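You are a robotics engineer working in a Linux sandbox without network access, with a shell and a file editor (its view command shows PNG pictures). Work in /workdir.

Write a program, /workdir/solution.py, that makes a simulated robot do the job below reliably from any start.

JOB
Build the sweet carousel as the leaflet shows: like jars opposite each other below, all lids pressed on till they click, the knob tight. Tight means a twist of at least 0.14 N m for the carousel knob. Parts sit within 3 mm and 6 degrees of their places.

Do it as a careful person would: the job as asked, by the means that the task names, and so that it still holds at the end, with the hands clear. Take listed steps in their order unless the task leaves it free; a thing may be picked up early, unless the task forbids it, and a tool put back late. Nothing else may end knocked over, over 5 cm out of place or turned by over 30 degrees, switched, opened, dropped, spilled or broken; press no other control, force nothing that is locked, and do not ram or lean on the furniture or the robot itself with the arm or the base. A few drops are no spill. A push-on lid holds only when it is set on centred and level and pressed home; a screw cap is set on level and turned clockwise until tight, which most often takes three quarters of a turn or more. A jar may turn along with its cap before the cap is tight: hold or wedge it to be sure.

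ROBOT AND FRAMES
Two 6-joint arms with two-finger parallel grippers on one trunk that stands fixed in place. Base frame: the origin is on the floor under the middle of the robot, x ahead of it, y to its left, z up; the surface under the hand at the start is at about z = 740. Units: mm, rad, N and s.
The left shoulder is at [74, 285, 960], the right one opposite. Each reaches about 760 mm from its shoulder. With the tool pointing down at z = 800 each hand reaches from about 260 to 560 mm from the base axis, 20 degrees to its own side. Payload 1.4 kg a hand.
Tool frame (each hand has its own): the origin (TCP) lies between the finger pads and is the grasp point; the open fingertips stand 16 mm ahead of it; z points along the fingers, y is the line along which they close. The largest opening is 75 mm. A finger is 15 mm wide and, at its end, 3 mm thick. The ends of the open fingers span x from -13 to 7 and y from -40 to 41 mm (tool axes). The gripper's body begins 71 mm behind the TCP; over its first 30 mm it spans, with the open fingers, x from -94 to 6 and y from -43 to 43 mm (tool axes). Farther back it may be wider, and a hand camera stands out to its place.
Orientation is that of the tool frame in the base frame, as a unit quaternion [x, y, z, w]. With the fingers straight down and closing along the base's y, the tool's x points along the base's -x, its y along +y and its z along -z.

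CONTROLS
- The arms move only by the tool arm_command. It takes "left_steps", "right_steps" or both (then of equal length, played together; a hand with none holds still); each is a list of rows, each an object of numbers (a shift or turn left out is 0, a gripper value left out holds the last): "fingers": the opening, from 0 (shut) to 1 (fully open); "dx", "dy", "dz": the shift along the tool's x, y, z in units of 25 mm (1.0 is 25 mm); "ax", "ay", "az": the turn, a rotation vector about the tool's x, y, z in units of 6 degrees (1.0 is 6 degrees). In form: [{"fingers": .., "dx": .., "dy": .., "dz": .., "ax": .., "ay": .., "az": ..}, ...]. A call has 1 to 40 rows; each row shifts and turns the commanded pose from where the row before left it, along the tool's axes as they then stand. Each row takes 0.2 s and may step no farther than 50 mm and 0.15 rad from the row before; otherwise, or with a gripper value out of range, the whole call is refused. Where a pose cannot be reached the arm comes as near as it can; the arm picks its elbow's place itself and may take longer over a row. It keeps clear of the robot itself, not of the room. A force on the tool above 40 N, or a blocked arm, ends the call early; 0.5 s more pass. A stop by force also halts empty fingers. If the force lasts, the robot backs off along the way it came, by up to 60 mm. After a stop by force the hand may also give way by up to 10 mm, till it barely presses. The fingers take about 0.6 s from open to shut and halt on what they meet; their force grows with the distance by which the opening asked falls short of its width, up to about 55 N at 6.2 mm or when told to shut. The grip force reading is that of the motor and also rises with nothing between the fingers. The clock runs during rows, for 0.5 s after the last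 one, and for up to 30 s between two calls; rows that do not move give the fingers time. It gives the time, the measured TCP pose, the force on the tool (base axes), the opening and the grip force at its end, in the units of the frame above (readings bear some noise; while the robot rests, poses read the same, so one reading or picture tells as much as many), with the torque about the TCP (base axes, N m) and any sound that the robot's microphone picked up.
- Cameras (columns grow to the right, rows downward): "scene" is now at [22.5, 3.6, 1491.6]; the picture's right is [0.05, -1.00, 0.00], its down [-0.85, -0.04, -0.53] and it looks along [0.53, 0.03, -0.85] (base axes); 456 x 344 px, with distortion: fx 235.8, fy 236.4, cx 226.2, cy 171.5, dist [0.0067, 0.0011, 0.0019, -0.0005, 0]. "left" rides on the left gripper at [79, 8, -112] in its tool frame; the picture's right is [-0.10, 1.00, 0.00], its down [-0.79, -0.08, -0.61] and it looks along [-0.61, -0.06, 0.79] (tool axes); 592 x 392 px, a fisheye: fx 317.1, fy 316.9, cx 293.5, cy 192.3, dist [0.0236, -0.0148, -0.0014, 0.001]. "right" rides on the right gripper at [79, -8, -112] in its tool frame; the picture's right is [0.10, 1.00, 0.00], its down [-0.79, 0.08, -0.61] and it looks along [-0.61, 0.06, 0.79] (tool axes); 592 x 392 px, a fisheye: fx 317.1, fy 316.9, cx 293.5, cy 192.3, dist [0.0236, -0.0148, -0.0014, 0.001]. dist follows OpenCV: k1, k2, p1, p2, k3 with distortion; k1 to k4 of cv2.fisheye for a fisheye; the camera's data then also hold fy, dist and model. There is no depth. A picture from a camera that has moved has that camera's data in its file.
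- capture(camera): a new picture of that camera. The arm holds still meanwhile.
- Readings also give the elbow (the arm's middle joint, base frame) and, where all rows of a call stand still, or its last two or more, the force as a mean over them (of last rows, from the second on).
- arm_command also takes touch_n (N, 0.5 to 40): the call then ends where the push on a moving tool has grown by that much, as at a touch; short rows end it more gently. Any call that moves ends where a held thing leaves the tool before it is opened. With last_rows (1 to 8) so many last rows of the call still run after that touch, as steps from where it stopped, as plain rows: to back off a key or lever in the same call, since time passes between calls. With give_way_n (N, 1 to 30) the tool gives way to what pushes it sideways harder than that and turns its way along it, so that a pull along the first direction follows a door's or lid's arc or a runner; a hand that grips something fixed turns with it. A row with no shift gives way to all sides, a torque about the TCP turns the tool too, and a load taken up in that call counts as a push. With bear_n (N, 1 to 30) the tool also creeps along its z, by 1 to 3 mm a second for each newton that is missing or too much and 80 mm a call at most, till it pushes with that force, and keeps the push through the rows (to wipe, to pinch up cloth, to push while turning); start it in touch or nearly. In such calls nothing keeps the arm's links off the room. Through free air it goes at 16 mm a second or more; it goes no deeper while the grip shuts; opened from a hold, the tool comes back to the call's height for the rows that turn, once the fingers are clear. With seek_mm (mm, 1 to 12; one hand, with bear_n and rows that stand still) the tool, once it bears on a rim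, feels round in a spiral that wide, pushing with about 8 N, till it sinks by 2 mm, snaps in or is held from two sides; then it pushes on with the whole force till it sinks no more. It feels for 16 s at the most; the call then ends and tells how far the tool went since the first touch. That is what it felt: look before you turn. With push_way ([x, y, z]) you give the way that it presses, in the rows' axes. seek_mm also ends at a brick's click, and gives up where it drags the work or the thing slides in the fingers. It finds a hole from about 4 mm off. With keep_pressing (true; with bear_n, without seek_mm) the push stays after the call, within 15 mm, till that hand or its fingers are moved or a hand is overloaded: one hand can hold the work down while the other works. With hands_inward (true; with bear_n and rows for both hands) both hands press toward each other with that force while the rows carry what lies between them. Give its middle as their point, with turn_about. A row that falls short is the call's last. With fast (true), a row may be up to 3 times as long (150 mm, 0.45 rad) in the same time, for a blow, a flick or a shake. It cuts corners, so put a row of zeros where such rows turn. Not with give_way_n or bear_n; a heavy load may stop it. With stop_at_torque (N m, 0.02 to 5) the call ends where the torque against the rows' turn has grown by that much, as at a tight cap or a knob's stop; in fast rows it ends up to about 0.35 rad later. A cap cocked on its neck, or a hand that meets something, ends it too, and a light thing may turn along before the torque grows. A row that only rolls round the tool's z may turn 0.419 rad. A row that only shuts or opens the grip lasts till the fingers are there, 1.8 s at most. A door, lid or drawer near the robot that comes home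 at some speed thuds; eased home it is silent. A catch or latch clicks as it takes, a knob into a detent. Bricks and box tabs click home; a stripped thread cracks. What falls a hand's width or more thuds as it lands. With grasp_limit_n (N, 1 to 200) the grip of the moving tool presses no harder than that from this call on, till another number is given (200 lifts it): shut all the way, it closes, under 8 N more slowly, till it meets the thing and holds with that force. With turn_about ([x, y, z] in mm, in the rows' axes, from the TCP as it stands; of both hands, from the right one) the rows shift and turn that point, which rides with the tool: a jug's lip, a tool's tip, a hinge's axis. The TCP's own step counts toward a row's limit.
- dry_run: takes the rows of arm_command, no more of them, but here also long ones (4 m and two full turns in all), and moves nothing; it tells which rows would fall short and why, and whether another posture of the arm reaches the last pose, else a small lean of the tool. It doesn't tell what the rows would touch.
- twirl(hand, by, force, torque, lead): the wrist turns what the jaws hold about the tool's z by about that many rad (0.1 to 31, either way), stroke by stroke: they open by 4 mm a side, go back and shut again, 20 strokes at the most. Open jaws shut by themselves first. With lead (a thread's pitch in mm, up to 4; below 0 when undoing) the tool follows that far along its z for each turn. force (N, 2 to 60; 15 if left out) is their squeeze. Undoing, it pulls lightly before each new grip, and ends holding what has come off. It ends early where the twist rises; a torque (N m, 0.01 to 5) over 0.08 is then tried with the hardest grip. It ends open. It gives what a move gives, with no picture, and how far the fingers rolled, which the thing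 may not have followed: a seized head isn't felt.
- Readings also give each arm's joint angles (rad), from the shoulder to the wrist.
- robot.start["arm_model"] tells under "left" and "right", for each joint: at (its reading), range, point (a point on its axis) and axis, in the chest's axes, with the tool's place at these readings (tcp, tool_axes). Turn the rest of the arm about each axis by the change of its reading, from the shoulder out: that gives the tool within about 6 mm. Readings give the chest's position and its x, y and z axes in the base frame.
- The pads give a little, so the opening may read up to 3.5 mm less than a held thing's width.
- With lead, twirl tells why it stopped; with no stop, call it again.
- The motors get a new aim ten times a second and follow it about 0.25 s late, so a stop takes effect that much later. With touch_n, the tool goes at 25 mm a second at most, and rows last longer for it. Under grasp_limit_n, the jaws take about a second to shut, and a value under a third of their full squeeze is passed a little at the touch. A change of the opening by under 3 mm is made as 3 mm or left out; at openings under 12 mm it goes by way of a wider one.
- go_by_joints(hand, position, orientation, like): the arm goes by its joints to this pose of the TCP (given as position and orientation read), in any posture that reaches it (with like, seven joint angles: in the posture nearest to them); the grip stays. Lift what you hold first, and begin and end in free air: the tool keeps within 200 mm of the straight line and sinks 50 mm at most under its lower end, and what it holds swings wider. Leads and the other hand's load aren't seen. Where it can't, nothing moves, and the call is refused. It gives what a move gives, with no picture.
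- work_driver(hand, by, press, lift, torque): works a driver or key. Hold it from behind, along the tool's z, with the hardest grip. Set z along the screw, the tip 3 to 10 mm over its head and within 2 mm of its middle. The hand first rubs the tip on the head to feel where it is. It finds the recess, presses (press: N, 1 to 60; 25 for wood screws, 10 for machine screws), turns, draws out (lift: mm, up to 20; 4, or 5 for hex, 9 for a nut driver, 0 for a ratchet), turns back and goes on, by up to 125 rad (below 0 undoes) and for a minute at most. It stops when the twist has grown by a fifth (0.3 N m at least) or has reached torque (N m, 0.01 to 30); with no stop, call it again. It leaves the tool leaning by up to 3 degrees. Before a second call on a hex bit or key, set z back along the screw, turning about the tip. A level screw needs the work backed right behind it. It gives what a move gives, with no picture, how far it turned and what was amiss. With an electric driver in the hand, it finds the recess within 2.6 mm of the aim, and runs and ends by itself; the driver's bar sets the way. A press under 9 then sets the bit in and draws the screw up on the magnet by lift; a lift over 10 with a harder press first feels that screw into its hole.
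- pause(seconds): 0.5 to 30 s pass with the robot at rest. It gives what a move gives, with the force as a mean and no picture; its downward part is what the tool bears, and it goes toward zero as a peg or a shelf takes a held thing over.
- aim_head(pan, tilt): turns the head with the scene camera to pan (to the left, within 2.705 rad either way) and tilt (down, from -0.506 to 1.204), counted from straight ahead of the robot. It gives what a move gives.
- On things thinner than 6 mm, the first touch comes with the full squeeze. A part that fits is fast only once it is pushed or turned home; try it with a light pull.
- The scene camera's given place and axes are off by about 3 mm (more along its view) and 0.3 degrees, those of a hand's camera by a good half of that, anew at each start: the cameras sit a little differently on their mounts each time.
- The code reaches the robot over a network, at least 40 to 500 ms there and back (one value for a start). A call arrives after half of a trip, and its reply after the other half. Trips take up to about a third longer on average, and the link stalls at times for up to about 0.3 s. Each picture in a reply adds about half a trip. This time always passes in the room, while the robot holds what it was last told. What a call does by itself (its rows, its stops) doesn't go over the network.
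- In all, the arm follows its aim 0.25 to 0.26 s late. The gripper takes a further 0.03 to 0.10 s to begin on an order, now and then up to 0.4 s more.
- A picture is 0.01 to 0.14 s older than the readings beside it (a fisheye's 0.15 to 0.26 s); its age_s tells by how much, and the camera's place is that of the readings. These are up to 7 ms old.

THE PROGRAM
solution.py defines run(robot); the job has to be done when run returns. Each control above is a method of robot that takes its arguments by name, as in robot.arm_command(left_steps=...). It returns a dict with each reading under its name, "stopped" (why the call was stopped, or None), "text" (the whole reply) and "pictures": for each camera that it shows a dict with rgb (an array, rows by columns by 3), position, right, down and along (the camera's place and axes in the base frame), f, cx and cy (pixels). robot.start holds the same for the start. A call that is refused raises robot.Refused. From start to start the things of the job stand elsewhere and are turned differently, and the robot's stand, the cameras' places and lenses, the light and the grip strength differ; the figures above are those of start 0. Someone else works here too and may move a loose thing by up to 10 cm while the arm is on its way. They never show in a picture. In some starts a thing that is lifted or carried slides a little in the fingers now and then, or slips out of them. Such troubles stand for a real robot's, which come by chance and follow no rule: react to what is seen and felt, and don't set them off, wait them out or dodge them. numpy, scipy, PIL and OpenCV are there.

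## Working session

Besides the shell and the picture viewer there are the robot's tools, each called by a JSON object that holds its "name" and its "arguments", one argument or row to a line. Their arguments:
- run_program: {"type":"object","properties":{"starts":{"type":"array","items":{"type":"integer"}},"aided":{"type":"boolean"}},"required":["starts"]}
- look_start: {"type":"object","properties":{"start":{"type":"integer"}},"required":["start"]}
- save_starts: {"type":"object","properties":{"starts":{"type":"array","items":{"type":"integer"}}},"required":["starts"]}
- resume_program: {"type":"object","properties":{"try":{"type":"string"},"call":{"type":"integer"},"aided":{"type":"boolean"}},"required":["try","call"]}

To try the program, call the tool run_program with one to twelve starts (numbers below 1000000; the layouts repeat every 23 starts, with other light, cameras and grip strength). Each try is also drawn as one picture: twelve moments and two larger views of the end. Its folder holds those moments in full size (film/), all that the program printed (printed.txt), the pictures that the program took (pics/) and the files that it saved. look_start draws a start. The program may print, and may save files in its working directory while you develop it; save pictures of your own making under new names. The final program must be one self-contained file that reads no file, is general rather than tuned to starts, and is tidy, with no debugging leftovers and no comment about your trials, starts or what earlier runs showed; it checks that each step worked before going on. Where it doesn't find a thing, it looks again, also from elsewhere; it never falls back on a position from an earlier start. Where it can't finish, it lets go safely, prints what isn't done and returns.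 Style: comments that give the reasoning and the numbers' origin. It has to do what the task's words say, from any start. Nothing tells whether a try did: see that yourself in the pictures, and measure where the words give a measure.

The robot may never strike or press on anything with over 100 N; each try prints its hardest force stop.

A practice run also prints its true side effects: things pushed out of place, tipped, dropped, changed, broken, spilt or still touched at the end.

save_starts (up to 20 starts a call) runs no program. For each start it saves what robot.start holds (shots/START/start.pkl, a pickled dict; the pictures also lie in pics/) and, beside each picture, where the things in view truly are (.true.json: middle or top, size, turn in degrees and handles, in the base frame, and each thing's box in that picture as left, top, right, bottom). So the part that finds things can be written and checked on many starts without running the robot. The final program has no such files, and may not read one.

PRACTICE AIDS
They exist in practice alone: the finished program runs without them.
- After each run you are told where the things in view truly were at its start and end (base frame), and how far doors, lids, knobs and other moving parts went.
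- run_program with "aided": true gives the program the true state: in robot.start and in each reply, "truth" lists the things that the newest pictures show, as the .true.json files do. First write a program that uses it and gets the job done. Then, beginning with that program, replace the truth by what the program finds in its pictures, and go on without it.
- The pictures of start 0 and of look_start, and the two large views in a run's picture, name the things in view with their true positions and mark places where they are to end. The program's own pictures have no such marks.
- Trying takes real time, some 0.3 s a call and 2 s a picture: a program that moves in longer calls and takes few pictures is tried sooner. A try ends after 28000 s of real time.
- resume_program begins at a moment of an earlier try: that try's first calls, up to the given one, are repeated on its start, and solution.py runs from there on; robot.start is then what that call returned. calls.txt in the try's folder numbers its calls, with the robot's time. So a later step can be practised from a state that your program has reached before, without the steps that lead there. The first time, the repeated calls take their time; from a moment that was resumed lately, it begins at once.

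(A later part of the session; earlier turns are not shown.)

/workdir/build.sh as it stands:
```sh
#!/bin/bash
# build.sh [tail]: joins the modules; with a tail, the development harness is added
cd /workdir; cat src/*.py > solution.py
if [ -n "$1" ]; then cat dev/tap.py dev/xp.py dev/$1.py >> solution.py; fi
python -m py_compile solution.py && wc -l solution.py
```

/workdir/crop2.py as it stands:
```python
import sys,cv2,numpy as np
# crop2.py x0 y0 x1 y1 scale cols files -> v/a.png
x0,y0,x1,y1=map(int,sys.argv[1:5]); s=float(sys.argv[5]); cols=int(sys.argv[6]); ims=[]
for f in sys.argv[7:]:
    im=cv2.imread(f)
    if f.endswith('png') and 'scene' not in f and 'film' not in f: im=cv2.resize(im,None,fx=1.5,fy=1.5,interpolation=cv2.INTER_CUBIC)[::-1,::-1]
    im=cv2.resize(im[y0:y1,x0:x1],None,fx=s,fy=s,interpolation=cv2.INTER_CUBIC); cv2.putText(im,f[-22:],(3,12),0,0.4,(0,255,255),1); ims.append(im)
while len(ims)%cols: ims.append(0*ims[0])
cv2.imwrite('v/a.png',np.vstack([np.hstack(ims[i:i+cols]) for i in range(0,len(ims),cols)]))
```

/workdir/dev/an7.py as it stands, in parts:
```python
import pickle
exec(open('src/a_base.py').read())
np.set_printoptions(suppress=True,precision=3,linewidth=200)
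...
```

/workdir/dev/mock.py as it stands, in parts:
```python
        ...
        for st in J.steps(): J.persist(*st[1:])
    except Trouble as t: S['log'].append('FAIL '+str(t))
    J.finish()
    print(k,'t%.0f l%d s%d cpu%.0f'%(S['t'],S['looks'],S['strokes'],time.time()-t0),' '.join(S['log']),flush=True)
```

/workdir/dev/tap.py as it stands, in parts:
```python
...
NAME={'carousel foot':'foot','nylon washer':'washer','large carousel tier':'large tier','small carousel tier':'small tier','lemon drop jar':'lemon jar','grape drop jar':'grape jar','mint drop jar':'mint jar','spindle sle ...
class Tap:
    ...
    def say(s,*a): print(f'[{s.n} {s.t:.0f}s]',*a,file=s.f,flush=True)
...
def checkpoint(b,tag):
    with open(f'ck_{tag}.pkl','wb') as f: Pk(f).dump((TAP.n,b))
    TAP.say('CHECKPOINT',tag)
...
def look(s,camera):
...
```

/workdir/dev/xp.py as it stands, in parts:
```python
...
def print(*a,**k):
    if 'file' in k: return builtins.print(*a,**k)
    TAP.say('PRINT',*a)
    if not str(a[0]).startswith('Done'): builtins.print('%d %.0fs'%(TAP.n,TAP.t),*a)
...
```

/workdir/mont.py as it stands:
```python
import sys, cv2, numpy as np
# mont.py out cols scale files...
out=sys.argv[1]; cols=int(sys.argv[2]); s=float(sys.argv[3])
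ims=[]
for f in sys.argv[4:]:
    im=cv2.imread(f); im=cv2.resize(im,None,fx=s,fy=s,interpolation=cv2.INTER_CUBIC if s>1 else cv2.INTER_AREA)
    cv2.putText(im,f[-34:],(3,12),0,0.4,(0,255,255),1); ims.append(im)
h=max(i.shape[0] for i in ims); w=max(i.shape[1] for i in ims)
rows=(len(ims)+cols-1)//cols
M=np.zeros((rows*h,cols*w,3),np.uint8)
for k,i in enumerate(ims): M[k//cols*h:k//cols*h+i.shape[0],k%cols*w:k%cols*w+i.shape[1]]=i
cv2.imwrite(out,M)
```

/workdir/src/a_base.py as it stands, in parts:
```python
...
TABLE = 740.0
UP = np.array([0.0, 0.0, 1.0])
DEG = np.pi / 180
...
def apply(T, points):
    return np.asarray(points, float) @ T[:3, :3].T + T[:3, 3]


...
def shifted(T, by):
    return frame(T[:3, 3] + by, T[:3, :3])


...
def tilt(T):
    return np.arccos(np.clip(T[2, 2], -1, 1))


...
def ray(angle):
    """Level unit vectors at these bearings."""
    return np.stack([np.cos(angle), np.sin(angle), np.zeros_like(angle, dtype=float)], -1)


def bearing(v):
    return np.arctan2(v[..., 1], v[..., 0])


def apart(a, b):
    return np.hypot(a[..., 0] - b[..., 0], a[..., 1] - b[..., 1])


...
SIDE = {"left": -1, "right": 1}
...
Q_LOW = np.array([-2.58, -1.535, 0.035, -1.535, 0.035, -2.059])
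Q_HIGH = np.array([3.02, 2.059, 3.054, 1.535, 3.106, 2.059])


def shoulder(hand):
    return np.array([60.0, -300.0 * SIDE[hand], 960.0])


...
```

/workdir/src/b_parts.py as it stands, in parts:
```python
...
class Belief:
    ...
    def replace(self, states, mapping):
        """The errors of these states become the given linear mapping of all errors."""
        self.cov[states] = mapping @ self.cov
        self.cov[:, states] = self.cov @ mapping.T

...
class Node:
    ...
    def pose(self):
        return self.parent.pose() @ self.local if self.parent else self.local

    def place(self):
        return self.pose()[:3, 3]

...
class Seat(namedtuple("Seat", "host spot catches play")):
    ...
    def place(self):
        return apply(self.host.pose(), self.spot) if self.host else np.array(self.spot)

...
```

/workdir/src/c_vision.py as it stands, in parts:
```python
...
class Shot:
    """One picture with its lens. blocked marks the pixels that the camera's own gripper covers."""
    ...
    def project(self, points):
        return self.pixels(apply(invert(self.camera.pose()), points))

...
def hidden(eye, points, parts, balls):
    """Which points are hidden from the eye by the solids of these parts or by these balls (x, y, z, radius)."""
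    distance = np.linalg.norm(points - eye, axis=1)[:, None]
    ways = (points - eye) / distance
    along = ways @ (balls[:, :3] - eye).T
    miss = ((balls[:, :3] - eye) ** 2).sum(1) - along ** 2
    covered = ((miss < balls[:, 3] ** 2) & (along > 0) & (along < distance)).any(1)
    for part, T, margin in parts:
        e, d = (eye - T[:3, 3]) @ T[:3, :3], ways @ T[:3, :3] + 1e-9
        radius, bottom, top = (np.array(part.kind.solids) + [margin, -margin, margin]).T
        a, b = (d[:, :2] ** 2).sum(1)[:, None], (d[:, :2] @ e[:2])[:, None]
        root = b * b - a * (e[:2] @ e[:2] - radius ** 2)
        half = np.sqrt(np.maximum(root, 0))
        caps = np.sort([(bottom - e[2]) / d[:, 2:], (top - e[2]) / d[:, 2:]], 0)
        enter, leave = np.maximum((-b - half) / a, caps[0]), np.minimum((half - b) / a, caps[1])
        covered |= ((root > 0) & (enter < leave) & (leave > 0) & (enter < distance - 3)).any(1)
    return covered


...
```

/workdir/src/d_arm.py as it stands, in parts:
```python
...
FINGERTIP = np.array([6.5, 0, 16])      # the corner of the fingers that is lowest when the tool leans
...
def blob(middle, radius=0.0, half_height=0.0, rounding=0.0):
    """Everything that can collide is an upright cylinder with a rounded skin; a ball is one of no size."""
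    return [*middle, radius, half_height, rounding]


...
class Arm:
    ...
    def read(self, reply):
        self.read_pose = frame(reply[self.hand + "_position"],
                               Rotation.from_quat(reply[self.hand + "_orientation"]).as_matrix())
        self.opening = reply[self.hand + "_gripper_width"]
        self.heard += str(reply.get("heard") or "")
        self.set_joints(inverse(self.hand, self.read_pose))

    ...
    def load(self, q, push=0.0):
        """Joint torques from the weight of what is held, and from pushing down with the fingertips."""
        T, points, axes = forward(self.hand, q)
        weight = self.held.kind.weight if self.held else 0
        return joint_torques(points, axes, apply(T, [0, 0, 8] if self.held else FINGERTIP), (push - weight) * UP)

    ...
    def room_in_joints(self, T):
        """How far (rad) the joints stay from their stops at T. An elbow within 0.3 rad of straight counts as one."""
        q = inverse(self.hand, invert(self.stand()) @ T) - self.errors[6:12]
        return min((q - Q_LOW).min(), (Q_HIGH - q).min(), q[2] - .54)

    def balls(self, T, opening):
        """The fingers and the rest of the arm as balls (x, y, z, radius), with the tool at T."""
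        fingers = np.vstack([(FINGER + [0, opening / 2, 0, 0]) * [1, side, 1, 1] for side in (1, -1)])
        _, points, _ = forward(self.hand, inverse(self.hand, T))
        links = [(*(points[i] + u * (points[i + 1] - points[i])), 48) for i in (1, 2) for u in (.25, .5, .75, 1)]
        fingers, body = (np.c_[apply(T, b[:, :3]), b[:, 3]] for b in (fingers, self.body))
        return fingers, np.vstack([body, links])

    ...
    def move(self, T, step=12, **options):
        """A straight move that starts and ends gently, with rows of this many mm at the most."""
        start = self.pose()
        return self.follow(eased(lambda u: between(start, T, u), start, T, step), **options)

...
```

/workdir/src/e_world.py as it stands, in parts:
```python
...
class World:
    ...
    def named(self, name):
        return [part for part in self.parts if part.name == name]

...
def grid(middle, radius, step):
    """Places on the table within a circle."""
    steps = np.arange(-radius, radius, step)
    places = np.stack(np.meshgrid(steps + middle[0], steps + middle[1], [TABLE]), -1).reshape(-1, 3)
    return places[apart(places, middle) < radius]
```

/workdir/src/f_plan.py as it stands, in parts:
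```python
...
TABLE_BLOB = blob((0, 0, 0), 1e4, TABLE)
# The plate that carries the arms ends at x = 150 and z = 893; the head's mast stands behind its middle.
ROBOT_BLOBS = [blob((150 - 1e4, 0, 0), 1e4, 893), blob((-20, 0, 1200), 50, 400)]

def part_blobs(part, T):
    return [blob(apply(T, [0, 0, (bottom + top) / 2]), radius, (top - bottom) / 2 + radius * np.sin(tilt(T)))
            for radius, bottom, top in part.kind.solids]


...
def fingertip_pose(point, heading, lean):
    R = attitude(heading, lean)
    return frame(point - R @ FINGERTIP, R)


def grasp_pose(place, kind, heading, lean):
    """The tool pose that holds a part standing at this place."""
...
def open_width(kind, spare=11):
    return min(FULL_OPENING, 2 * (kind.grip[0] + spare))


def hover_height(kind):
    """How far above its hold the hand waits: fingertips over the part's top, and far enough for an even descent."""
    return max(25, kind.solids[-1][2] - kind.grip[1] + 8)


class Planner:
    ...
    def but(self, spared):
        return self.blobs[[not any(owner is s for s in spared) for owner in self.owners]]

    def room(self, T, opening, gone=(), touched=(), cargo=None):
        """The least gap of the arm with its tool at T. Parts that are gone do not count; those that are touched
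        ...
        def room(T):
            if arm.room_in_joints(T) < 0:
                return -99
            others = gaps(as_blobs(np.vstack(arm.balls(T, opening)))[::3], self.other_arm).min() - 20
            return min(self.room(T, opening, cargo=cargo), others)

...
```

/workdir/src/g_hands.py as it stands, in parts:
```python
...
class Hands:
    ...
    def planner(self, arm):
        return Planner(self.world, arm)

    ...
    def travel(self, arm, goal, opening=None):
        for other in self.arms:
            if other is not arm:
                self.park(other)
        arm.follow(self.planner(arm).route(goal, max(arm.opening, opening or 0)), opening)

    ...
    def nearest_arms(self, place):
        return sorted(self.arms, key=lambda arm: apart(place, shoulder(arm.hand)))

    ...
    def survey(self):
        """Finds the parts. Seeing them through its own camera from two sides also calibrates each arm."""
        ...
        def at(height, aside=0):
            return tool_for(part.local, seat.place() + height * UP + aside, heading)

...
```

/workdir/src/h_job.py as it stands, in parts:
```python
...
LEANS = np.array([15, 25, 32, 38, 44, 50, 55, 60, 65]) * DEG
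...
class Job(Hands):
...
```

View /workdir/v/a.png

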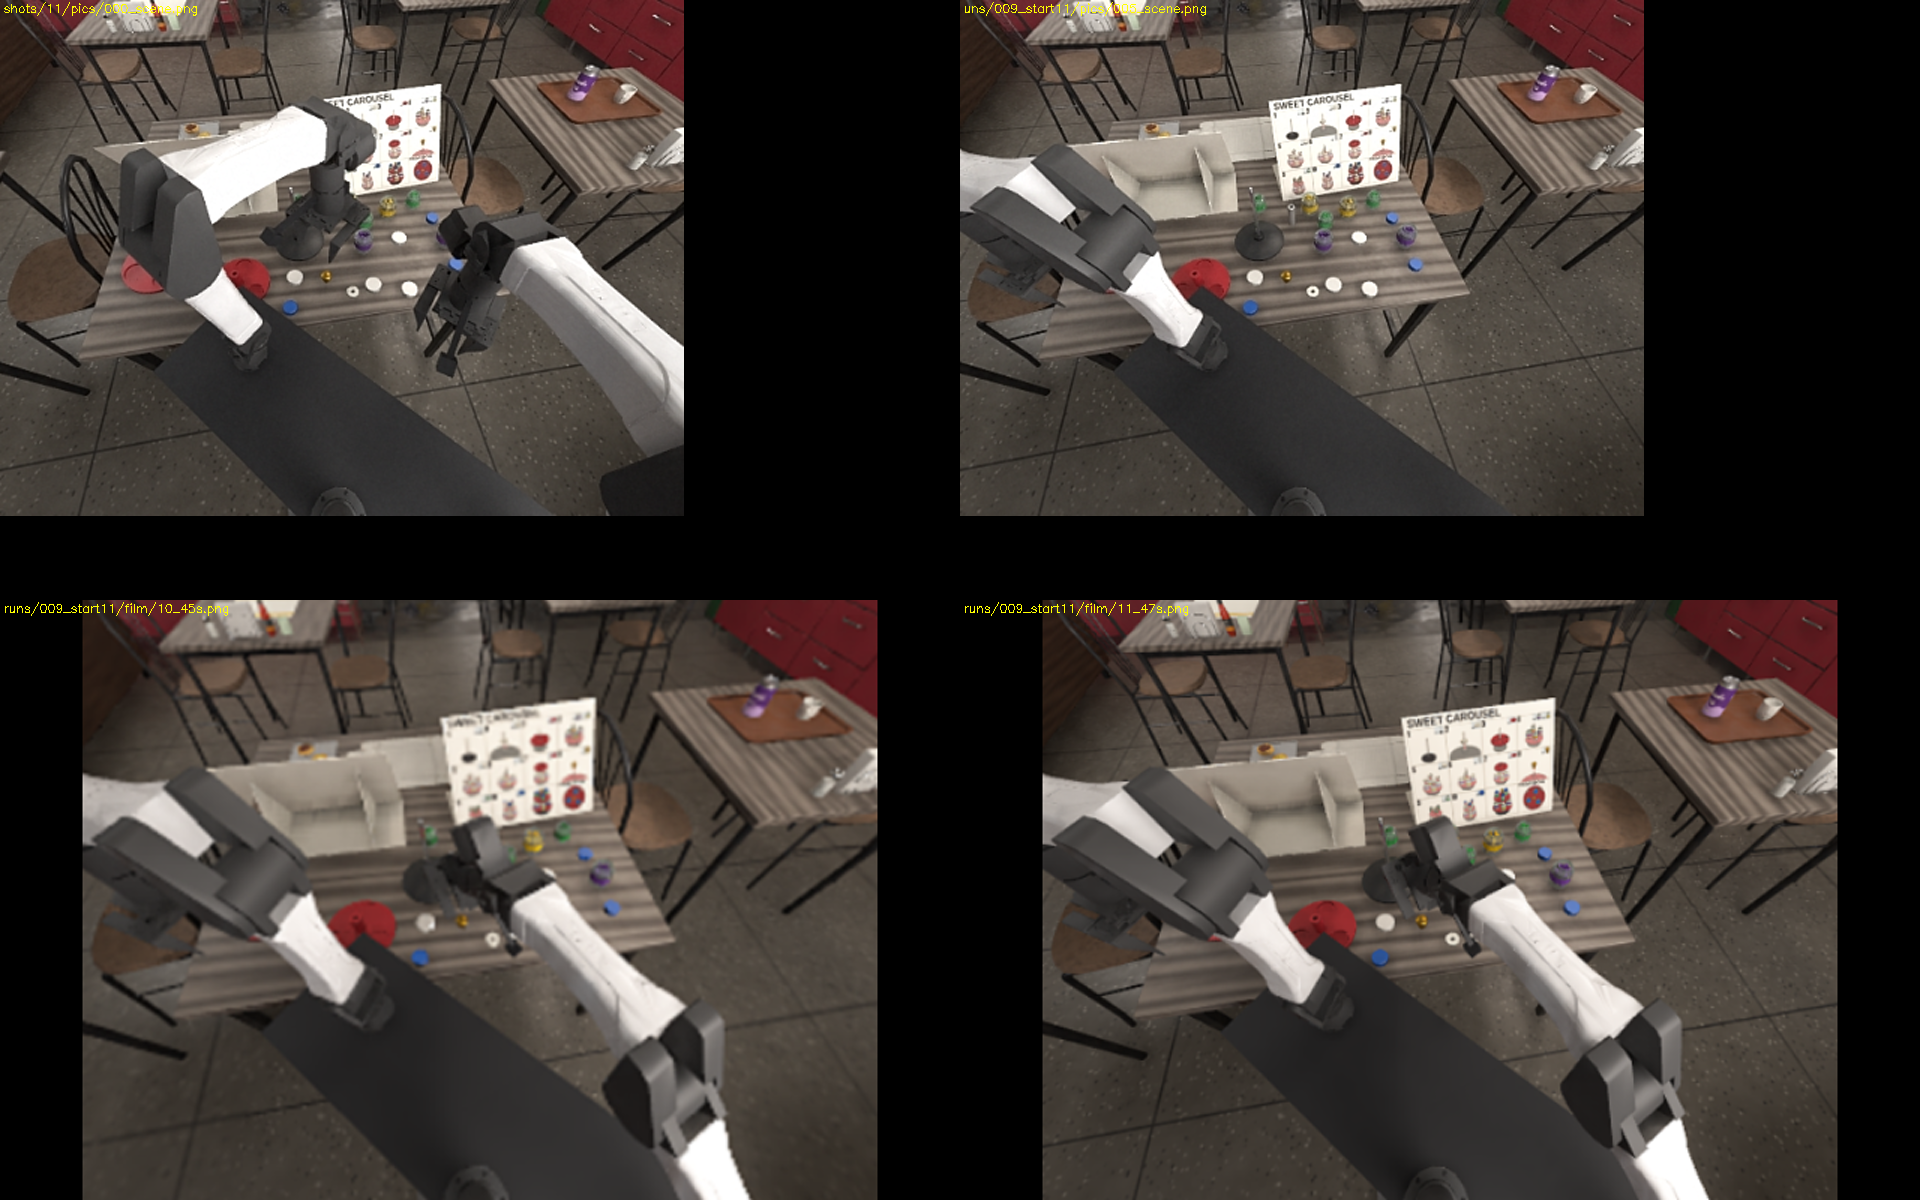

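```bash
cd /workdir; python crop2.py 80 170 200 270 8 1 runs/009_start11/pics/005_scene.png; python - <<'E'
import json,numpy as np,pickle
d=json.load(open('/workdir/runs/009_start11/pics/005_scene.json'))
for u,v in ((160,192),(103,247)):
    w=np.array(d['along'])+np.array(d['right'])*(u-d['cx'])/d['f']+np.array(d['down'])*(v-d['cy'])/d['f']
    for z in (893,875): print(np.array(d['position'])+w*(z-d['position'][2])/w[2])
print([(n,c.round().tolist()) for n,c in pickle.load(open('/workdir/dev/layouts.pkl','rb'))[11] if 'tier' in n or 'blue' in n or n=='foot'])
E
```

```text
[144.76573612 408.26713463 893.        ]
[148.7497402  419.25118058 875.        ]
[-74.67655952 411.01212729 893.        ]
[-77.26268405 422.07835865 875.        ]
[('foot', [403.0, 474.0]), ('large tier', [101.0, 752.0]), ('small tier', [190.0, 510.0]), ('blue lid', [215.0, 350.0]), ('blue lid', [721.0, 183.0]), ('blue lid', [599.0, 48.0])]
```

View /workdir/v/a.png

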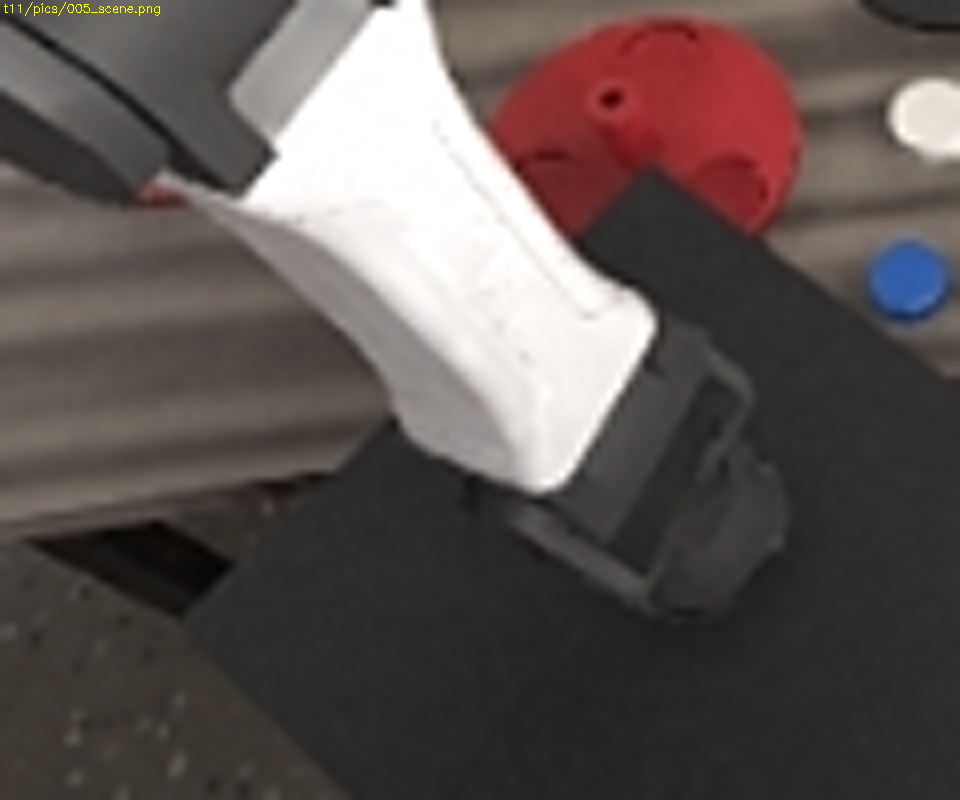

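```bash
cd /workdir; cat > dev/ed.py <<'E'
def sub(f,a,b):
    f='/workdir/'+f; s=open(f).read(); assert s.count(a)==1,(f,a,s.count(a)); open(f,'w').write(s.replace(a,b))
def span(f,a,b,new):
    f='/workdir/'+f; s=open(f).read(); i=s.index(a); j=s.index(b,i) if b else len(s); open(f,'w').write(s[:i]+new+s[j:])
E
PYTHONPATH=dev python - <<'E'
from ed import *
sub('src/a_base.py','''def shoulder(hand):''','''# The plate that carries the arms, as the head's camera shows it: its front left top corner.
PLATE = np.array([146.0, 410.0, 893.0])


def shoulder(hand):''')
sub('src/a_base.py','''Q_HIGH = np.array([3.02, 2.059, 3.054, 1.535, 3.106, 2.059])

''','''Q_HIGH = np.array([3.02, 2.059, 3.054, 1.535, 3.106, 2.059])''')
span('src/f_plan.py','# The plate that carries','\n\ndef part_blobs','''# The robot's plate as a row of discs with two small ones for its corners, and the head's mast behind its middle.
ROBOT_BLOBS = ([blob((PLATE[0] - 106, y, 0), 110, PLATE[2]) for y in np.linspace(106 - PLATE[1], PLATE[1] - 106, 9)]
               + [blob((PLATE[0] - 24, side * (PLATE[1] - 24), 0), 30, PLATE[2]) for side in (1, -1)]
               + [blob((-20, 0, 1200), 50, 400)])
''')
sub('src/c_vision.py','''    """Which points are hidden from the eye by the solids of these parts or by these balls (x, y, z, radius)."""''','''    """Which points are hidden from the eye by these parts, these balls (x, y, z, radius) or the robot's plate."""''')
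sub('src/c_vision.py','''(along < distance)).any(1)
''','''(along < distance)).any(1)
    crossing = eye + ways * (PLATE[2] - eye[2]) / (ways[:, 2:] + 1e-9)
    covered |= (eye[2] > PLATE[2]) & (points[:, 2] < PLATE[2]) & (crossing[:, 0] < PLATE[0] + 6) & (abs(crossing[:, 1]) < PLATE[1] + 6)
''')
E
export OMP_NUM_THREADS=1; (timeout 550 python dev/mock.py 1 2 3 4 5 6 7 8 9 10 11 > /tmp/m1 2>&1 & timeout 550 python dev/mock.py 12 13 14 15 16 17 18 19 20 21 22 > /tmp/m2 2>&1; wait); cat /tmp/m1 /tmp/m2 | grep -v '^Trying'
```

```text
1 t1186 l125 s22 cpu31 wL50 (2.2,80) ltL44 (1.9,80) ljR44 gjR44 T78 gjR44 T78 ljR44 wlL38 PL25/27N wlR38 PR25/27N wlL44 T-78 wlR38 PR25/27N T-78 PR25/26N sL44 (0.6,20) stR38 kL50 mjR38 mjL44 T-106 mjR38 blR38 PR20/32N blL44 PL20/31N T-108 blR38 PR20/31N
2 t393 l59 s0 cpu22 wL50 (2.2,80) ltL44 (1.9,80) gjR38 ljL38 ljR38 T-78 gjR38 gap-1 wlL38 PL25/30N wlR38 PR25/26N wlL44 FAIL no arm can bring the white lid to its place
3 t1174 l127 s22 cpu31 wR50 (2.2,80) ltL44 (1.9,80) ljR38 gjL55 gjR44 T-78 T-78 ljR38 wlL38 PL25/27N wlR38 wlL44 T-78 PL25/27N wlR38 T-78 PL25/27N T-78 PL25/27N sL65 stL38 kR50 mjR38 mjL44 T-108 mjR44 blL38 PL25/26N blR44 T108 blL44 PL25/26N T108 PL20/31N
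4 t217 l34 s0 cpu11 wR50 (2.2,80) ltL44 (1.9,80) gjR38 ljL44 ljR44 FAIL no arm can bring the grape jar to its place
5 t286 l37 s0 cpu11 wL50 (2.2,80) ltL44 (1.9,80) ljR38 T-78 gjR44 T78 T78 gjR38 FAIL no arm can bring the lemon jar to its place
6 t1184 l129 s26 cpu26 wL50 (2.2,80) ltL50 (1.7,70) gjR44 ljR44 T-78 gjR44 T-78 T-71 ljR38 wlL38 PL25/23N wlR44 T-78 PL25/23N wlR44 T-78 PL25/23N wlR44 T-78 PL25/23N sL50 (0.5,10) stL50 kL44 mjR50 mjL44 T-76 mjR55 blL38 PL30/22N T-108 blL38 PL30/22N T-108 blL44 PL30/22N
7 t1168 l126 s22 cpu30 wL50 [1.6] (2.2,80) ltL44 (1.9,80) gjR38 ljL38 ljR44 T78 gjL44 wlR38 PL25/27N wlL38 PL25/27N wlR44 T78 wlL38 PL25/27N T78 T68 PL25/28N sL44 (0.6,20) stL32 kL38 mjR44 mjL38 T-108 mjL44 blR44 blL44 PL20/32N T-108 PL25/27N blR44 T-79 PL25/27N
8 t1084 l126 s22 cpu29 wR50 (2.2,80) ltL44 (1.9,80) gjR38 ljR44 T78 gjR44 T78 ljR44 wlR38 PR25/23N wlL38 PL25/27N wlR44 T78 wlL38 PL25/27N T78 PL25/27N sL50 stL32 kL38 mjL38 mjR44 T97 mjL38 blL38 PL25/27N blR44 T108 blL44 PL25/27N T108 PL25/27N
9 t1173 l127 s22 cpu26 wL50 (2.2,80) ltL44 (1.9,80) ljR38 gjR50 T-78 gjR44 T-78 ljR44 wlL38 PL25/26N wlL44 wlR44 T78 PL25/26N wlL44 T78 PL25/26N T78 PL25/26N sL44 (0.7,20) stL38 kL38 mjR44 mjL38 T-108 mjR44 blL38 PL25/26N blR50 T-108 PL20/31N blR50 T-78 PL20/31N
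10 t1145 l126 s22 cpu33 wR50 (2.2,80) ltL44 (1.9,80) ljR38 gjR44 T-78 gjR38 T-78 ljR38 wlL38 PL25/27N wlR38 PR25/24N wlL44 T-78 wlR44 PR20/27N T78 T66 PL25/27N sL44 (0.6,20) stR44 kR38 mjL38 mjR44 mjL50 blL38 PL25/27N blR38 blL44 T93 PL25/27N T108 PL25/27N
11 t839 l100 s22 cpu31 wL50 (2.2,80) ltL44 (1.9,80) gjL38 ljL44 T-78 ljL38 gap3 T-78 gjL44 wlL38 PL25/30N wlL44 PL25/29N T78 wlL38 gap-2 PL25/29N T78 wlL38 PL25/29N sL15 (1.4,40) gap-1 (1.4,40) stL38 kL38 mjL38 mjL50 FAIL no arm can bring the mint jar to its place
12 t1218 l132 s22 cpu26 wR38> wL50 (2.2,80) ltL44 (1.9,80) gjR44 ljL44 ljR50 T-78 T-78 gjR44 wlL38 PL25/27N wlR44 T78 wlL38 PL25/26N T-78 T-78 PL25/27N wlR38 T-78 PL25/27N sL60 stL38 kL50 mjL38 mjR50 T-108 mjR50 blL38 PL20/31N blR50 T-108 PL20/31N T-61 blR50 T-59 PL20/31N
13 t1168 l127 s22 cpu32 wL50 (2.2,80) ltL44 (1.9,80) gjL38 ljR38 T-78 gjR38 T-78 ljR44 [1.6] wlL38 PL25/28N wlR44 wlL44 T-78 PL25/28N wlR44 T-78 PL25/28N T-78 PL25/28N sL44 (0.6,20) stL32 kL32 mjL38 mjR44 T-108 mjR50 blL38 PL25/27N blR50 T108 blL38 PL25/27N T108 PL25/27N
14 t559 l82 s0 cpu23 wR50 (2.2,80) ltL44 (1.9,80) ljR38 gjR44 T78 gjR38 T78 ljR38 wlL38 PL25/25N wlR38 PR25/25N wlL44 T-78 wlR44 PR20/28N T-78 T-70 PR25/26N sL50 stR38 FAIL no arm can bring the knob to its place
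15 t1142 l130 s22 cpu27 wL50 (2.2,80) ltL44 (1.9,80) gjL38 ljR44 T-78 gjR50 T78 ljL44 wlL38 PL25/24N wlR44 wlL44 T-78 PL25/24N wlR55 [10.2] T-78 PL25/24N T-78 PL25/24N sL50 (0.5,10) stL44 kL44 Jtravel-0.13 Jscrew-0.07 mjL38 T108 mjL38 T108 T70 mjR50 blL44 blL44 T-76 PL30/22N T-100 blL50 PL25/25N T-108 PL30/22N
16 t904 l98 s22 cpu25 wL50 (2.2,80) ltL44 (1.9,80) ljL38 gjR44 gjL50 T78 ljL44 wlL38 PL25/28N wlR44 wlL44 T-78 PL25/28N wlR44 T-78 PL25/27N T-78 PL25/27N sL38 (0.8,20) stL38 kL38 mjL38 mjR50 T108 mjL50 [1.6] mjL50 [1.6] mjL50 [1.6] mjL50 [1.6] FAIL the left arm has no free way
17 t1151 l127 s22 cpu25 wL50 (2.2,80) ltL44 (1.9,80) ljL38 gjR38 T-78 ljR38 T-78 gjR44 wlL38 PL25/27N wlR38 wlL44 T78 PL25/27N wlL38 T78 PL25/27N T78 PL25/26N sL44 (0.6,20) stL38 kL38 mjL38 mjR44 T-108 mjR44 blL38 PL25/26N blR44 T108 blL38 PL20/31N T108 PL20/31N
18 t1247 l129 s26 cpu25 wR50 (2.2,80) ltL50 (1.7,70) gjR38 ljR44 T-78 ljR38 T-78 gjR44 wlR38 PL25/23N wlR44 wlL44 T-78 PR25/23N wlR44 T-66 PR25/23N T-78 PR25/23N sL55 stR50 kL44 mjL38 mjR44 T108 mjR38 blL38 PL35/19N blR44 T108 blR44 PL35/19N T-108 T-68 PR30/22N
19 t522 l72 s0 cpu21 wL50 (2.2,80) ltL44 (1.9,80) gjR38 ljL38 T-78 ljR44 T-78 gjR44 wlL38 PL25/28N wlR44 wlL44 T-78 PL25/28N wlR44 T-78 PL25/27N T-78 PL25/27N FAIL no arm can bring the sleeve to its place
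20 t1002 l120 s22 cpu26 wR50 (2.2,80) ltL44 (1.9,80) gjR38 ljR44 T-78 gjR44 T-78 ljR44 wlR38 PL25/26N wlL38 PL25/26N wlR44 T-78 wlR44 T-63 PL25/27N T-78 PL25/27N sL50 stL38 kL38 mjR38 mjL38 T-104 mjR38 blR38 blL44 PL20/31N FAIL no arm can bring the blue lid to its place
21 t1181 l125 s22 cpu29 wR50 [1.8] (2.2,80) ltL44 (1.9,80) gjR38 ljL38 ljR44 T-78 gjR44 wlR38 PR25/23N wlL38 PL25/27N wlR44 T78 wlL44 PL25/27N T78 PL25/26N sR55 stL38 kL38 mjR38 mjL38 T-108 mjR44 blL38 PL25/26N blR38 T108 blL38 PL20/31N T108 PL20/31N
22 t1169 l127 s22 cpu37 wL50 (2.2,80) ltL44 (1.9,80) gjR38 ljL38 T-55 ljR44 T-55 gjR44 wlR38 PL25/28N wlL38 PL25/29N wlR44 T78 wlL38 PL25/28N T78 PL25/28N sL44 (0.6,20) stL38 kL38 mjL38 mjR44 T108 mjL38 blR44 blL38 PL25/28N T108 blL38 PL25/28N T108 T65 PL25/28N
```

```bash
cd /workdir; PYTHONPATH=dev python - <<'E'
from ed import *
sub('dev/mock.py',"""    except Trouble as t: S['log'].append('FAIL '+str(t))
""","""    except Trouble as t:
        S['log'].append('FAIL '+str(t))
        for p in J.world.parts:
            if p.name in str(t) and not p.fitted:
                a=J.nearest_arms(p.place())[0]; pl=J.planner(a); own=bearing(p.place()-shoulder(a.hand)); o=min((q for q in J.world.parts if q is not p),key=lambda q:apart(q.place(),p.place()))
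                print('  ',p.name,p.place()[:2],a.hand,'%.0f'%apart(p.place(),shoulder(a.hand)),'near',o.name,o.place()[:2].round(),' '.join('%d:%.2f/%.0f'%(round(l/DEG),min(a.room_in_joints(shifted(T,h*UP)) for h in(0,hover_height(p.kind))),pl.room(T,open_width(p.kind),touched=(p,'table'))) for l in LEANS[2:] for T in [grasp_pose(p.place(),p.kind,own,l)]))
""")
E
export OMP_NUM_THREADS=1; (timeout 550 python dev/mock.py 2 4 5 11 > /tmp/m1 2>&1 & timeout 550 python dev/mock.py 14 16 19 20 > /tmp/m2 2>&1; wait); cat /tmp/m1 /tmp/m2 | grep '^  '
```

```text
   white lid [271.  92.] left 296 near grape jar [343. 131.] 32:0.40/-8 38:0.29/-7 44:0.20/-4 50:0.11/-1 55:0.05/-5 60:-0.16/-21 65:-0.50/-39
   grape jar [626.  32.] left 626 near foot [493.  33.] 32:-0.30/-20 38:0.27/-29 44:0.55/-33 50:0.75/-33 55:0.88/-23 60:0.99/-20 65:0.96/-21
   lemon jar [760. 120.] left 723 near grape jar [634. 161.] 32:-0.30/-20 38:-0.30/-35 44:-0.30/-31 50:-0.30/-28 55:-0.30/-26 60:0.02/-28 65:0.26/-28
   mint jar [506. 561.] left 517 near grape jar [436. 529.] 32:1.00/-16 38:1.16/-28 44:1.19/-36 50:1.08/-43 55:0.95/-40 60:0.77/-39 65:0.62/-41
   knob [722. -13.] right 722 near grape jar [546.  20.] 32:-0.30/23 38:-0.30/9 44:-0.30/-1 50:-0.30/-3 55:-0.30/-1 60:0.06/-9 65:0.26/-27
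   sleeve [636. 190.] left 586 near grape jar [582. 199.] 32:0.42/-25 38:0.66/-21 44:0.86/-28 50:1.01/-27 55:1.13/-27 60:1.02/-22 65:0.85/-19
   blue lid [747.36024599 112.1838121 ] left 713 near grape jar [587.  80.] 32:-0.30/-20 38:-0.30/-27 44:-0.30/-35 50:-0.30/-37 55:-0.11/-37 60:0.20/-35 65:0.36/-44
```

```bash
cd /workdir; cat > dev/t9.py <<'E'
def main(robot):
    J=TAP.job=Job(robot); J.survey(); checkpoint(J,'0'); w=J.world
    E=np.array([min((p.place()[:2]-t['centre'][:2] for p in w.named(NAME[t['name']])),key=np.linalg.norm,default=(99,99)) for t in robot.start['truth']])
    print(len(w.parts),np.median(E,0),np.abs(E-np.median(E,0)).max(1),[(p.name,p.place()[:2].round()) for p in w.parts if p.name in('blue lid','knob')])
    best=(-99,)
    for arm in J.arms:
        pl=J.planner(arm); pl.blobs,pl.owners=pl.but(('table',)),[o for o in pl.owners if o!='table']
        for p in grid(w.middle,500,30):
            if cv2.pointPolygonTest(J.area,tuple(p[:2]),False)<0: continue
            hd=bearing(p-shoulder(arm.hand)); Ts=[fingertip_pose(p+h*UP,hd,l*DEG) for l,h in((62,5),(72,30))]
            if min(map(arm.room_in_joints,Ts))>.1 and cv2.pointPolygonTest(J.area,tuple((p-170*ray(hd))[:2]),False)>0: best=max(best,(min(pl.room(T,20) for T in Ts),arm.hand,tuple(p),hd))
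    print(best); _,hand,p,hd=best; arm=w.arms[hand]; p=np.array(p)
    for l in (62,72):
        c=133*np.cos(l*DEG)-76*np.sin(l*DEG); at=lambda h:fingertip_pose(p+(h-c)*UP,hd,l*DEG)
        J.travel(arm,at(70),20); arm.move(at(35)); w.look(hand)
        for h in (24,18,13,8,3):
            arm.move(at(h),free=False); T=arm.pose(); TAP.say(l,h,'lens z %.1f'%(arm.camera.place()[2]-TABLE),'tip %.1f'%(apply(T,FINGERTIP)[2]-TABLE),'lean %.1f'%(180-tilt(T)/DEG))
        w.look(hand); TAP.say('lens z %.1f'%(arm.camera.place()[2]-TABLE))
        arm.move(at(70))
    other=[a for a in J.arms if a is not arm][0]
    T=fingertip_pose(np.r_[380,-60*SIDE[hand]-40,1040],np.pi/2*SIDE[hand]*.5,50*DEG); J.travel(arm,T,75); w.look('scene')
    pickle.dump((arm.pose(),w.scene.pose(),arm.balls(arm.pose(),75)),open('pose.pkl','wb'))
E
./build.sh t9
```

```text
2013 solution.py
```

{"name": "run_program", "arguments": {
  "starts": [20],
  "aided": true
}}

```text
start 20: the program ran to its end; ended at 21 s after 5 calls; force stops 0; side effects: none; picture: runs/019_start20/film.png
truly, at the start (base frame, mm): carousel foot middle [524.0, 93.0, 850.0], turned -92.0 degrees; nylon washer middle [399.0, 57.0, 744.0], turned 48.0 degrees; large carousel tier middle [555.0, 431.0, 755.0], turned -95.0 degrees; lemon drop jar middle [622.0, -36.0, 774.0], turned -107.0 degrees; grape drop jar middle [641.0, -137.0, 774.0], turned -92.0 degrees; lemon drop jar middle [612.0, -218.0, 774.0], turned -77.0 degrees; grape drop jar middle [470.0, -42.0, 774.0], turned 42.0 degrees; small carousel tier middle [425.0, 268.0, 770.0], turned -90.0 degrees; mint drop jar middle [382.0, 125.0, 768.0], turned -153.0 degrees; mint drop jar middle [562.0, -311.0, 768.0], turned 102.0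 degrees; mint drop jar middle [445.0, -326.0, 768.0], turned -168.0 degrees; spindle sleeve middle [603.0, 207.0, 777.0], turned -148.0 degrees; large jar lid middle [450.0, -204.0, 747.0], turned -139.0 degrees; large jar lid middle [365.0, -106.0, 747.0], turned -65.0 degrees; large jar lid middle [535.0, -176.0, 747.0], turned -13.0 degrees; large jar lid middle [516.0, -387.0, 747.0], turned -103.0 degrees
truly, at the end (base frame, mm): carousel foot middle [524.0, 93.0, 850.0], turned -92.0 degrees; nylon washer middle [399.0, 57.0, 744.0], turned 48.0 degrees; large carousel tier middle [555.0, 431.0, 755.0], turned -95.0 degrees; lemon drop jar middle [622.0, -36.0, 774.0], turned -107.0 degrees; grape drop jar middle [641.0, -137.0, 774.0], turned -92.0 degrees; lemon drop jar middle [612.0, -218.0, 774.0], turned -77.0 degrees; grape drop jar middle [470.0, -42.0, 774.0], turned 42.0 degrees; small carousel tier middle [425.0, 268.0, 770.0], turned -90.0 degrees; mint drop jar middle [382.0, 125.0, 768.0], turned -153.0 degrees; mint drop jar middle [562.0, -311.0, 768.0], turned 102.0 degrees; mint drop jar middle [445.0, -326.0, 768.0], turned -168.0 degrees; large jar lid middle [450.0, -204.0, 747.0], turned -139.0 degrees; large jar lid middle [365.0, -106.0, 747.0], turned -65.0 degrees; large jar lid middle [535.0, -176.0, 747.0], turned -13.0 degrees; large jar lid middle [516.0, -387.0, 747.0], turned -103.0 degrees; small jar lid middle [741.0, 115.0, 747.0], turned -169.0 degrees
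Traceback (most recent call last):
  File "solution.py", line 1935, in run
    try: main(TAP)
         ~~~~^^^^^
  File "solution.py", line 1993, in main
    J=TAP.job=Job(robot); J.survey(); checkpoint(J,'0'); w=J.world
                          ~~~~~~~~^^
  File "solution.py", line 1313, in survey
    self.peek(arm, np.mean(places[:8] or [world.middle], 0), 330, 60 * DEG, .3)
    ~~~~~~~~~^^^^^^^^^^^^^^^^^^^^^^^^^^^^^^^^^^^^^^^^^^^^^^^^^^^^^^^^^^^^^^^^^^
  File "solution.py", line 1266, in peek
    self.world.look(arm.hand)
    ~~~~~~~~~~~~~~~^^^^^^^^^^
  File "solution.py", line 1925, in look
    TAP.say('  look',camera,' '.join('%s:%.1f/%d'%(short(p),p.sighting.share,p.sighting.surprise)+('*%d'%jump(p) if jump(p)>5 else '')+'!'*p.lost for p in s.parts if p.sighting and (p.sighting.share<.6 or p.sighting.surprise>8 or isinstance(p.parent,Arm) or jump(p)>5)),'n',sum(s.seen(p) for p in s.parts))
                            ~~~~~~~~^^^^^^^^^^^^^^^^^^^^^^^^^^^^^^^^^^^^^^^^^^^^^^^^^^^^^^^^^^^^^^^^^^^^^^^^^^^^^^^^^^^^^^^^^^^^^^^^^^^^^^^^^^^^^^^^^^^^^^^^^^^^^^^^^^^^^^^^^^^^^^^^^^^^^^^^^^^^^^^^^^^^^^^^^^^^^^^^^^^^^^^^^^^^^^^^^^^^^^^^^^^^^^^^^^^^^^^^^^^^^^^^^^^^^^^^^
  File "solution.py", line 1925, in <genexpr>
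    TAP.say('  look',camera,' '.join('%s:%.1f/%d'%(short(p),p.sighting.share,p.sighting.surprise)+('*%d'%jump(p) if jump(p)>5 else '')+'!'*p.lost for p in s.parts if p.sighting and (p.sighting.share<.6 or p.sighting.surprise>8 or isinstance(p.parent,Arm) or jump(p)>5)),'n',sum(s.seen(p) for p in s.parts))
                                                                                                                                       ~~~^~~~~~~
TypeError: can't multiply sequence by non-int of type 'numpy.bool'
```

```bash
cd /workdir; sed -i "s/'!'\*p.lost/'!'*int(p.lost)/" dev/tap.py; sed -i 's/^NAME={/NAME={"small jar lid":"blue lid","carousel knob":"knob",/' dev/tap.py; ./build.sh t9
```

```text
2013 solution.py
```

{"name": "run_program", "arguments": {
  "starts": [20],
  "aided": true
}}

```text
start 20: the program ran to its end; ended at 96 s after 37 calls; force stops 0; side effects: none; picture: runs/020_start20/film.png
truly, at the start (base frame, mm): carousel foot middle [524.0, 93.0, 850.0], turned -92.0 degrees; nylon washer middle [399.0, 57.0, 744.0], turned 48.0 degrees; large carousel tier middle [555.0, 431.0, 755.0], turned -95.0 degrees; lemon drop jar middle [622.0, -36.0, 774.0], turned -107.0 degrees; grape drop jar middle [641.0, -137.0, 774.0], turned -92.0 degrees; lemon drop jar middle [612.0, -218.0, 774.0], turned -77.0 degrees; grape drop jar middle [470.0, -42.0, 774.0], turned 42.0 degrees; small carousel tier middle [425.0, 268.0, 770.0], turned -90.0 degrees; mint drop jar middle [382.0, 125.0, 768.0], turned -153.0 degrees; mint drop jar middle [562.0, -311.0, 768.0], turned 102.0 degrees; mint drop jar middle [445.0, -326.0, 768.0], turned -168.0 degrees; spindle sleeve middle [603.0, 207.0, 777.0], turned -148.0 degrees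; large jar lid middle [450.0, -204.0, 747.0], turned -139.0 degrees; large jar lid middle [365.0, -106.0, 747.0], turned -65.0 degrees; large jar lid middle [535.0, -176.0, 747.0], turned -13.0 degrees; large jar lid middle [516.0, -387.0, 747.0], turned -103.0 degrees
truly, at the end (base frame, mm): carousel foot middle [524.0, 93.0, 850.0], turned -92.0 degrees; nylon washer middle [399.0, 57.0, 744.0], turned 48.0 degrees; large carousel tier middle [555.0, 431.0, 755.0], turned -95.0 degrees; lemon drop jar middle [622.0, -36.0, 774.0], turned -107.0 degrees; grape drop jar middle [641.0, -137.0, 774.0], turned -92.0 degrees; lemon drop jar middle [612.0, -218.0, 774.0], turned -77.0 degrees; grape drop jar middle [470.0, -42.0, 774.0], turned 42.0 degrees; small carousel tier middle [425.0, 268.0, 770.0], turned -90.0 degrees; mint drop jar middle [382.0, 125.0, 768.0], turned -153.0 degrees; mint drop jar middle [562.0, -311.0, 768.0], turned 102.0 degrees; mint drop jar middle [361.0, -288.0, 768.0], turned -162.0 degrees; large jar lid middle [450.0, -204.0, 747.0], turned -139.0 degrees; large jar lid middle [365.0, -106.0, 747.0], turned -65.0 degrees; large jar lid middle [535.0, -176.0, 747.0], turned -13.0 degrees; large jar lid middle [516.0, -387.0, 747.0], turned -103.0 degrees; small jar lid middle [394.0, -2.0, 747.0], turned -173.0 degrees
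13 41s 20 [ 3.5 -4.1] [0.4 0.3 1.6 0.3 0.6 1.4 0.9 1.6 0.5 1.5 0.2 1.2 0.2 1.5 0.8 1.2] [('blue lid', array([746., 111.])), ('blue lid', array([397.,  -5.])), ('blue lid', array([ 374., -241.])), ('knob', array([344.,  -1.]))]
13 41s (np.float64(17.497907219483963), 'left', (np.float64(497.38017711324744), np.float64(-277.4198707705325), np.float64(740.0)), np.float64(-0.9225293915971746))
```

```bash
cd /workdir; cut -c1-200 runs/020_start20/trace.txt; cat > /tmp/ov.py <<'E'
import pickle,glob,json
exec(''.join(open(f).read() for f in sorted(glob.glob('/workdir/src/*.py'))))
T,C,(fi,bo)=pickle.load(open('/workdir/runs/020_start20/pose.pkl','rb'))
L=pickle.load(open('/workdir/runs/020_start20/log.pkl','rb')); p=L[-1][2]['pictures']['scene']
class K:
    def pose(s): return C
sh=Shot(p,K()); S=7; im=cv2.resize(np.clip(p['rgb'][...,::-1]*1.8,0,255).astype(np.uint8),None,fx=S,fy=S,interpolation=cv2.INTER_CUBIC)
for b in bo[24:]:
    u=sh.project(b[:3]); r=np.linalg.norm(sh.project(b[:3]+b[3]*C[:3,0])-u); cv2.circle(im,tuple(((u+.5)*S).astype(int).tolist()),int(r*S),(0,255,0),1)
u=(sh.project(apply(T,[-20,0,-120]))*S).astype(int); cv2.imwrite('/workdir/v/a.png',im[max(0,u[1]-450):u[1]+450,max(0,u[0]-550):u[0]+550])
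E
python /tmp/ov.py
```

```text
[3 10s]   look scene lt0:0.8/0*999 st0:0.7/0*999 ff0:0.9/0*999 bl0:1.0/0*999 bl1:1.0/0*999 bl2:1.0/0*999 wl0:0.8/0*999 wl1:0.8/0*999 wl2:0.7/0*999 wl3:0.7/0*999 gj0:0.8/0*999 gj1:0.8/0*999 lj0:0.9/0*9
[5 20s]   look left lt0:0.0/31! st0:0.0/93! bl2:1.0/13 wl3:0.7/5*6 mj1:1.0/9 ww0:0.7/9 n 14
[7 24s]   look left wl0:0.8/9 n 14
[10 38s]   look right wl3:0.9/4*5 n 12
[12 41s]   look right ss0:0.0/0 n 13
[13 41s]   look scene wl2:0.5/0 n 15
[13 41s] CHECKPOINT 0
[13 41s] PRINT 20 [ 3.5 -4.1] [0.4 0.3 1.6 0.3 0.6 1.4 0.9 1.6 0.5 1.5 0.2 1.2 0.2 1.5 0.8 1.2] [('blue lid', array([746., 111.])), ('blue lid', array([397.,  -5.])), ('blue lid', array([ 374., -241.]
[13 41s] PRINT (np.float64(17.497907219483963), 'left', (np.float64(497.38017711324744), np.float64(-277.4198707705325), np.float64(740.0)), np.float64(-0.9225293915971746))
[18 64s]   look left wl3:0.6/2 mj1:0.0/0 n 5
[19 66s] 62 24 lens z 20.0 tip 19.2 lean 61.2
[20 67s] 62 18 lens z 23.4 tip 26.0 lean 62.5
[21 69s] 62 13 lens z 17.5 tip 19.1 lean 62.1
[22 71s] 62 8 lens z 17.6 tip 19.9 lean 62.4
[23 72s] 62 3 lens z 17.2 tip 20.9 lean 63.0
[24 72s]   look left mj1:0.0/0 n 5
[24 72s] lens z 17.0
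[28 79s]   look left wl3:0.6/0 mj1:0.0/0! n 4
[29 81s] 72 24 lens z 27.4 tip 55.2 lean 71.8
[30 82s] 72 18 lens z 24.0 tip 52.9 lean 72.3
[31 84s] 72 13 lens z 19.6 tip 48.2 lean 72.1
[32 86s] 72 8 lens z 19.7 tip 49.4 lean 72.6
[33 87s] 72 3 lens z 19.0 tip 50.2 lean 73.2
[34 87s]   look left wl1:0.6/5 n 5
[34 87s] lens z 20.2
[37 96s]   look scene  n 16
```

View /workdir/v/a.png

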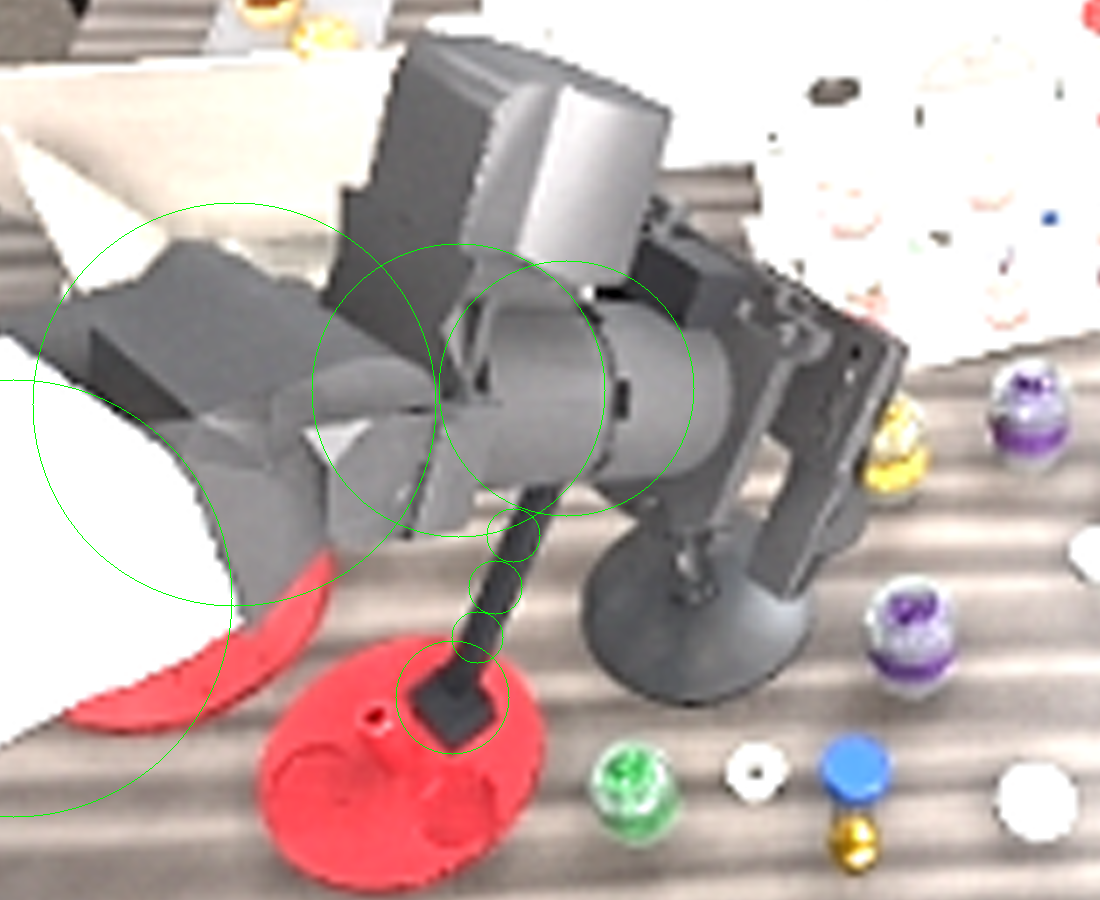

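```bash
cd /workdir; python mont.py v/a.png 2 1 runs/020_start20/o005.jpg runs/020_start20/o003.jpg
```

```text
(no output)
```

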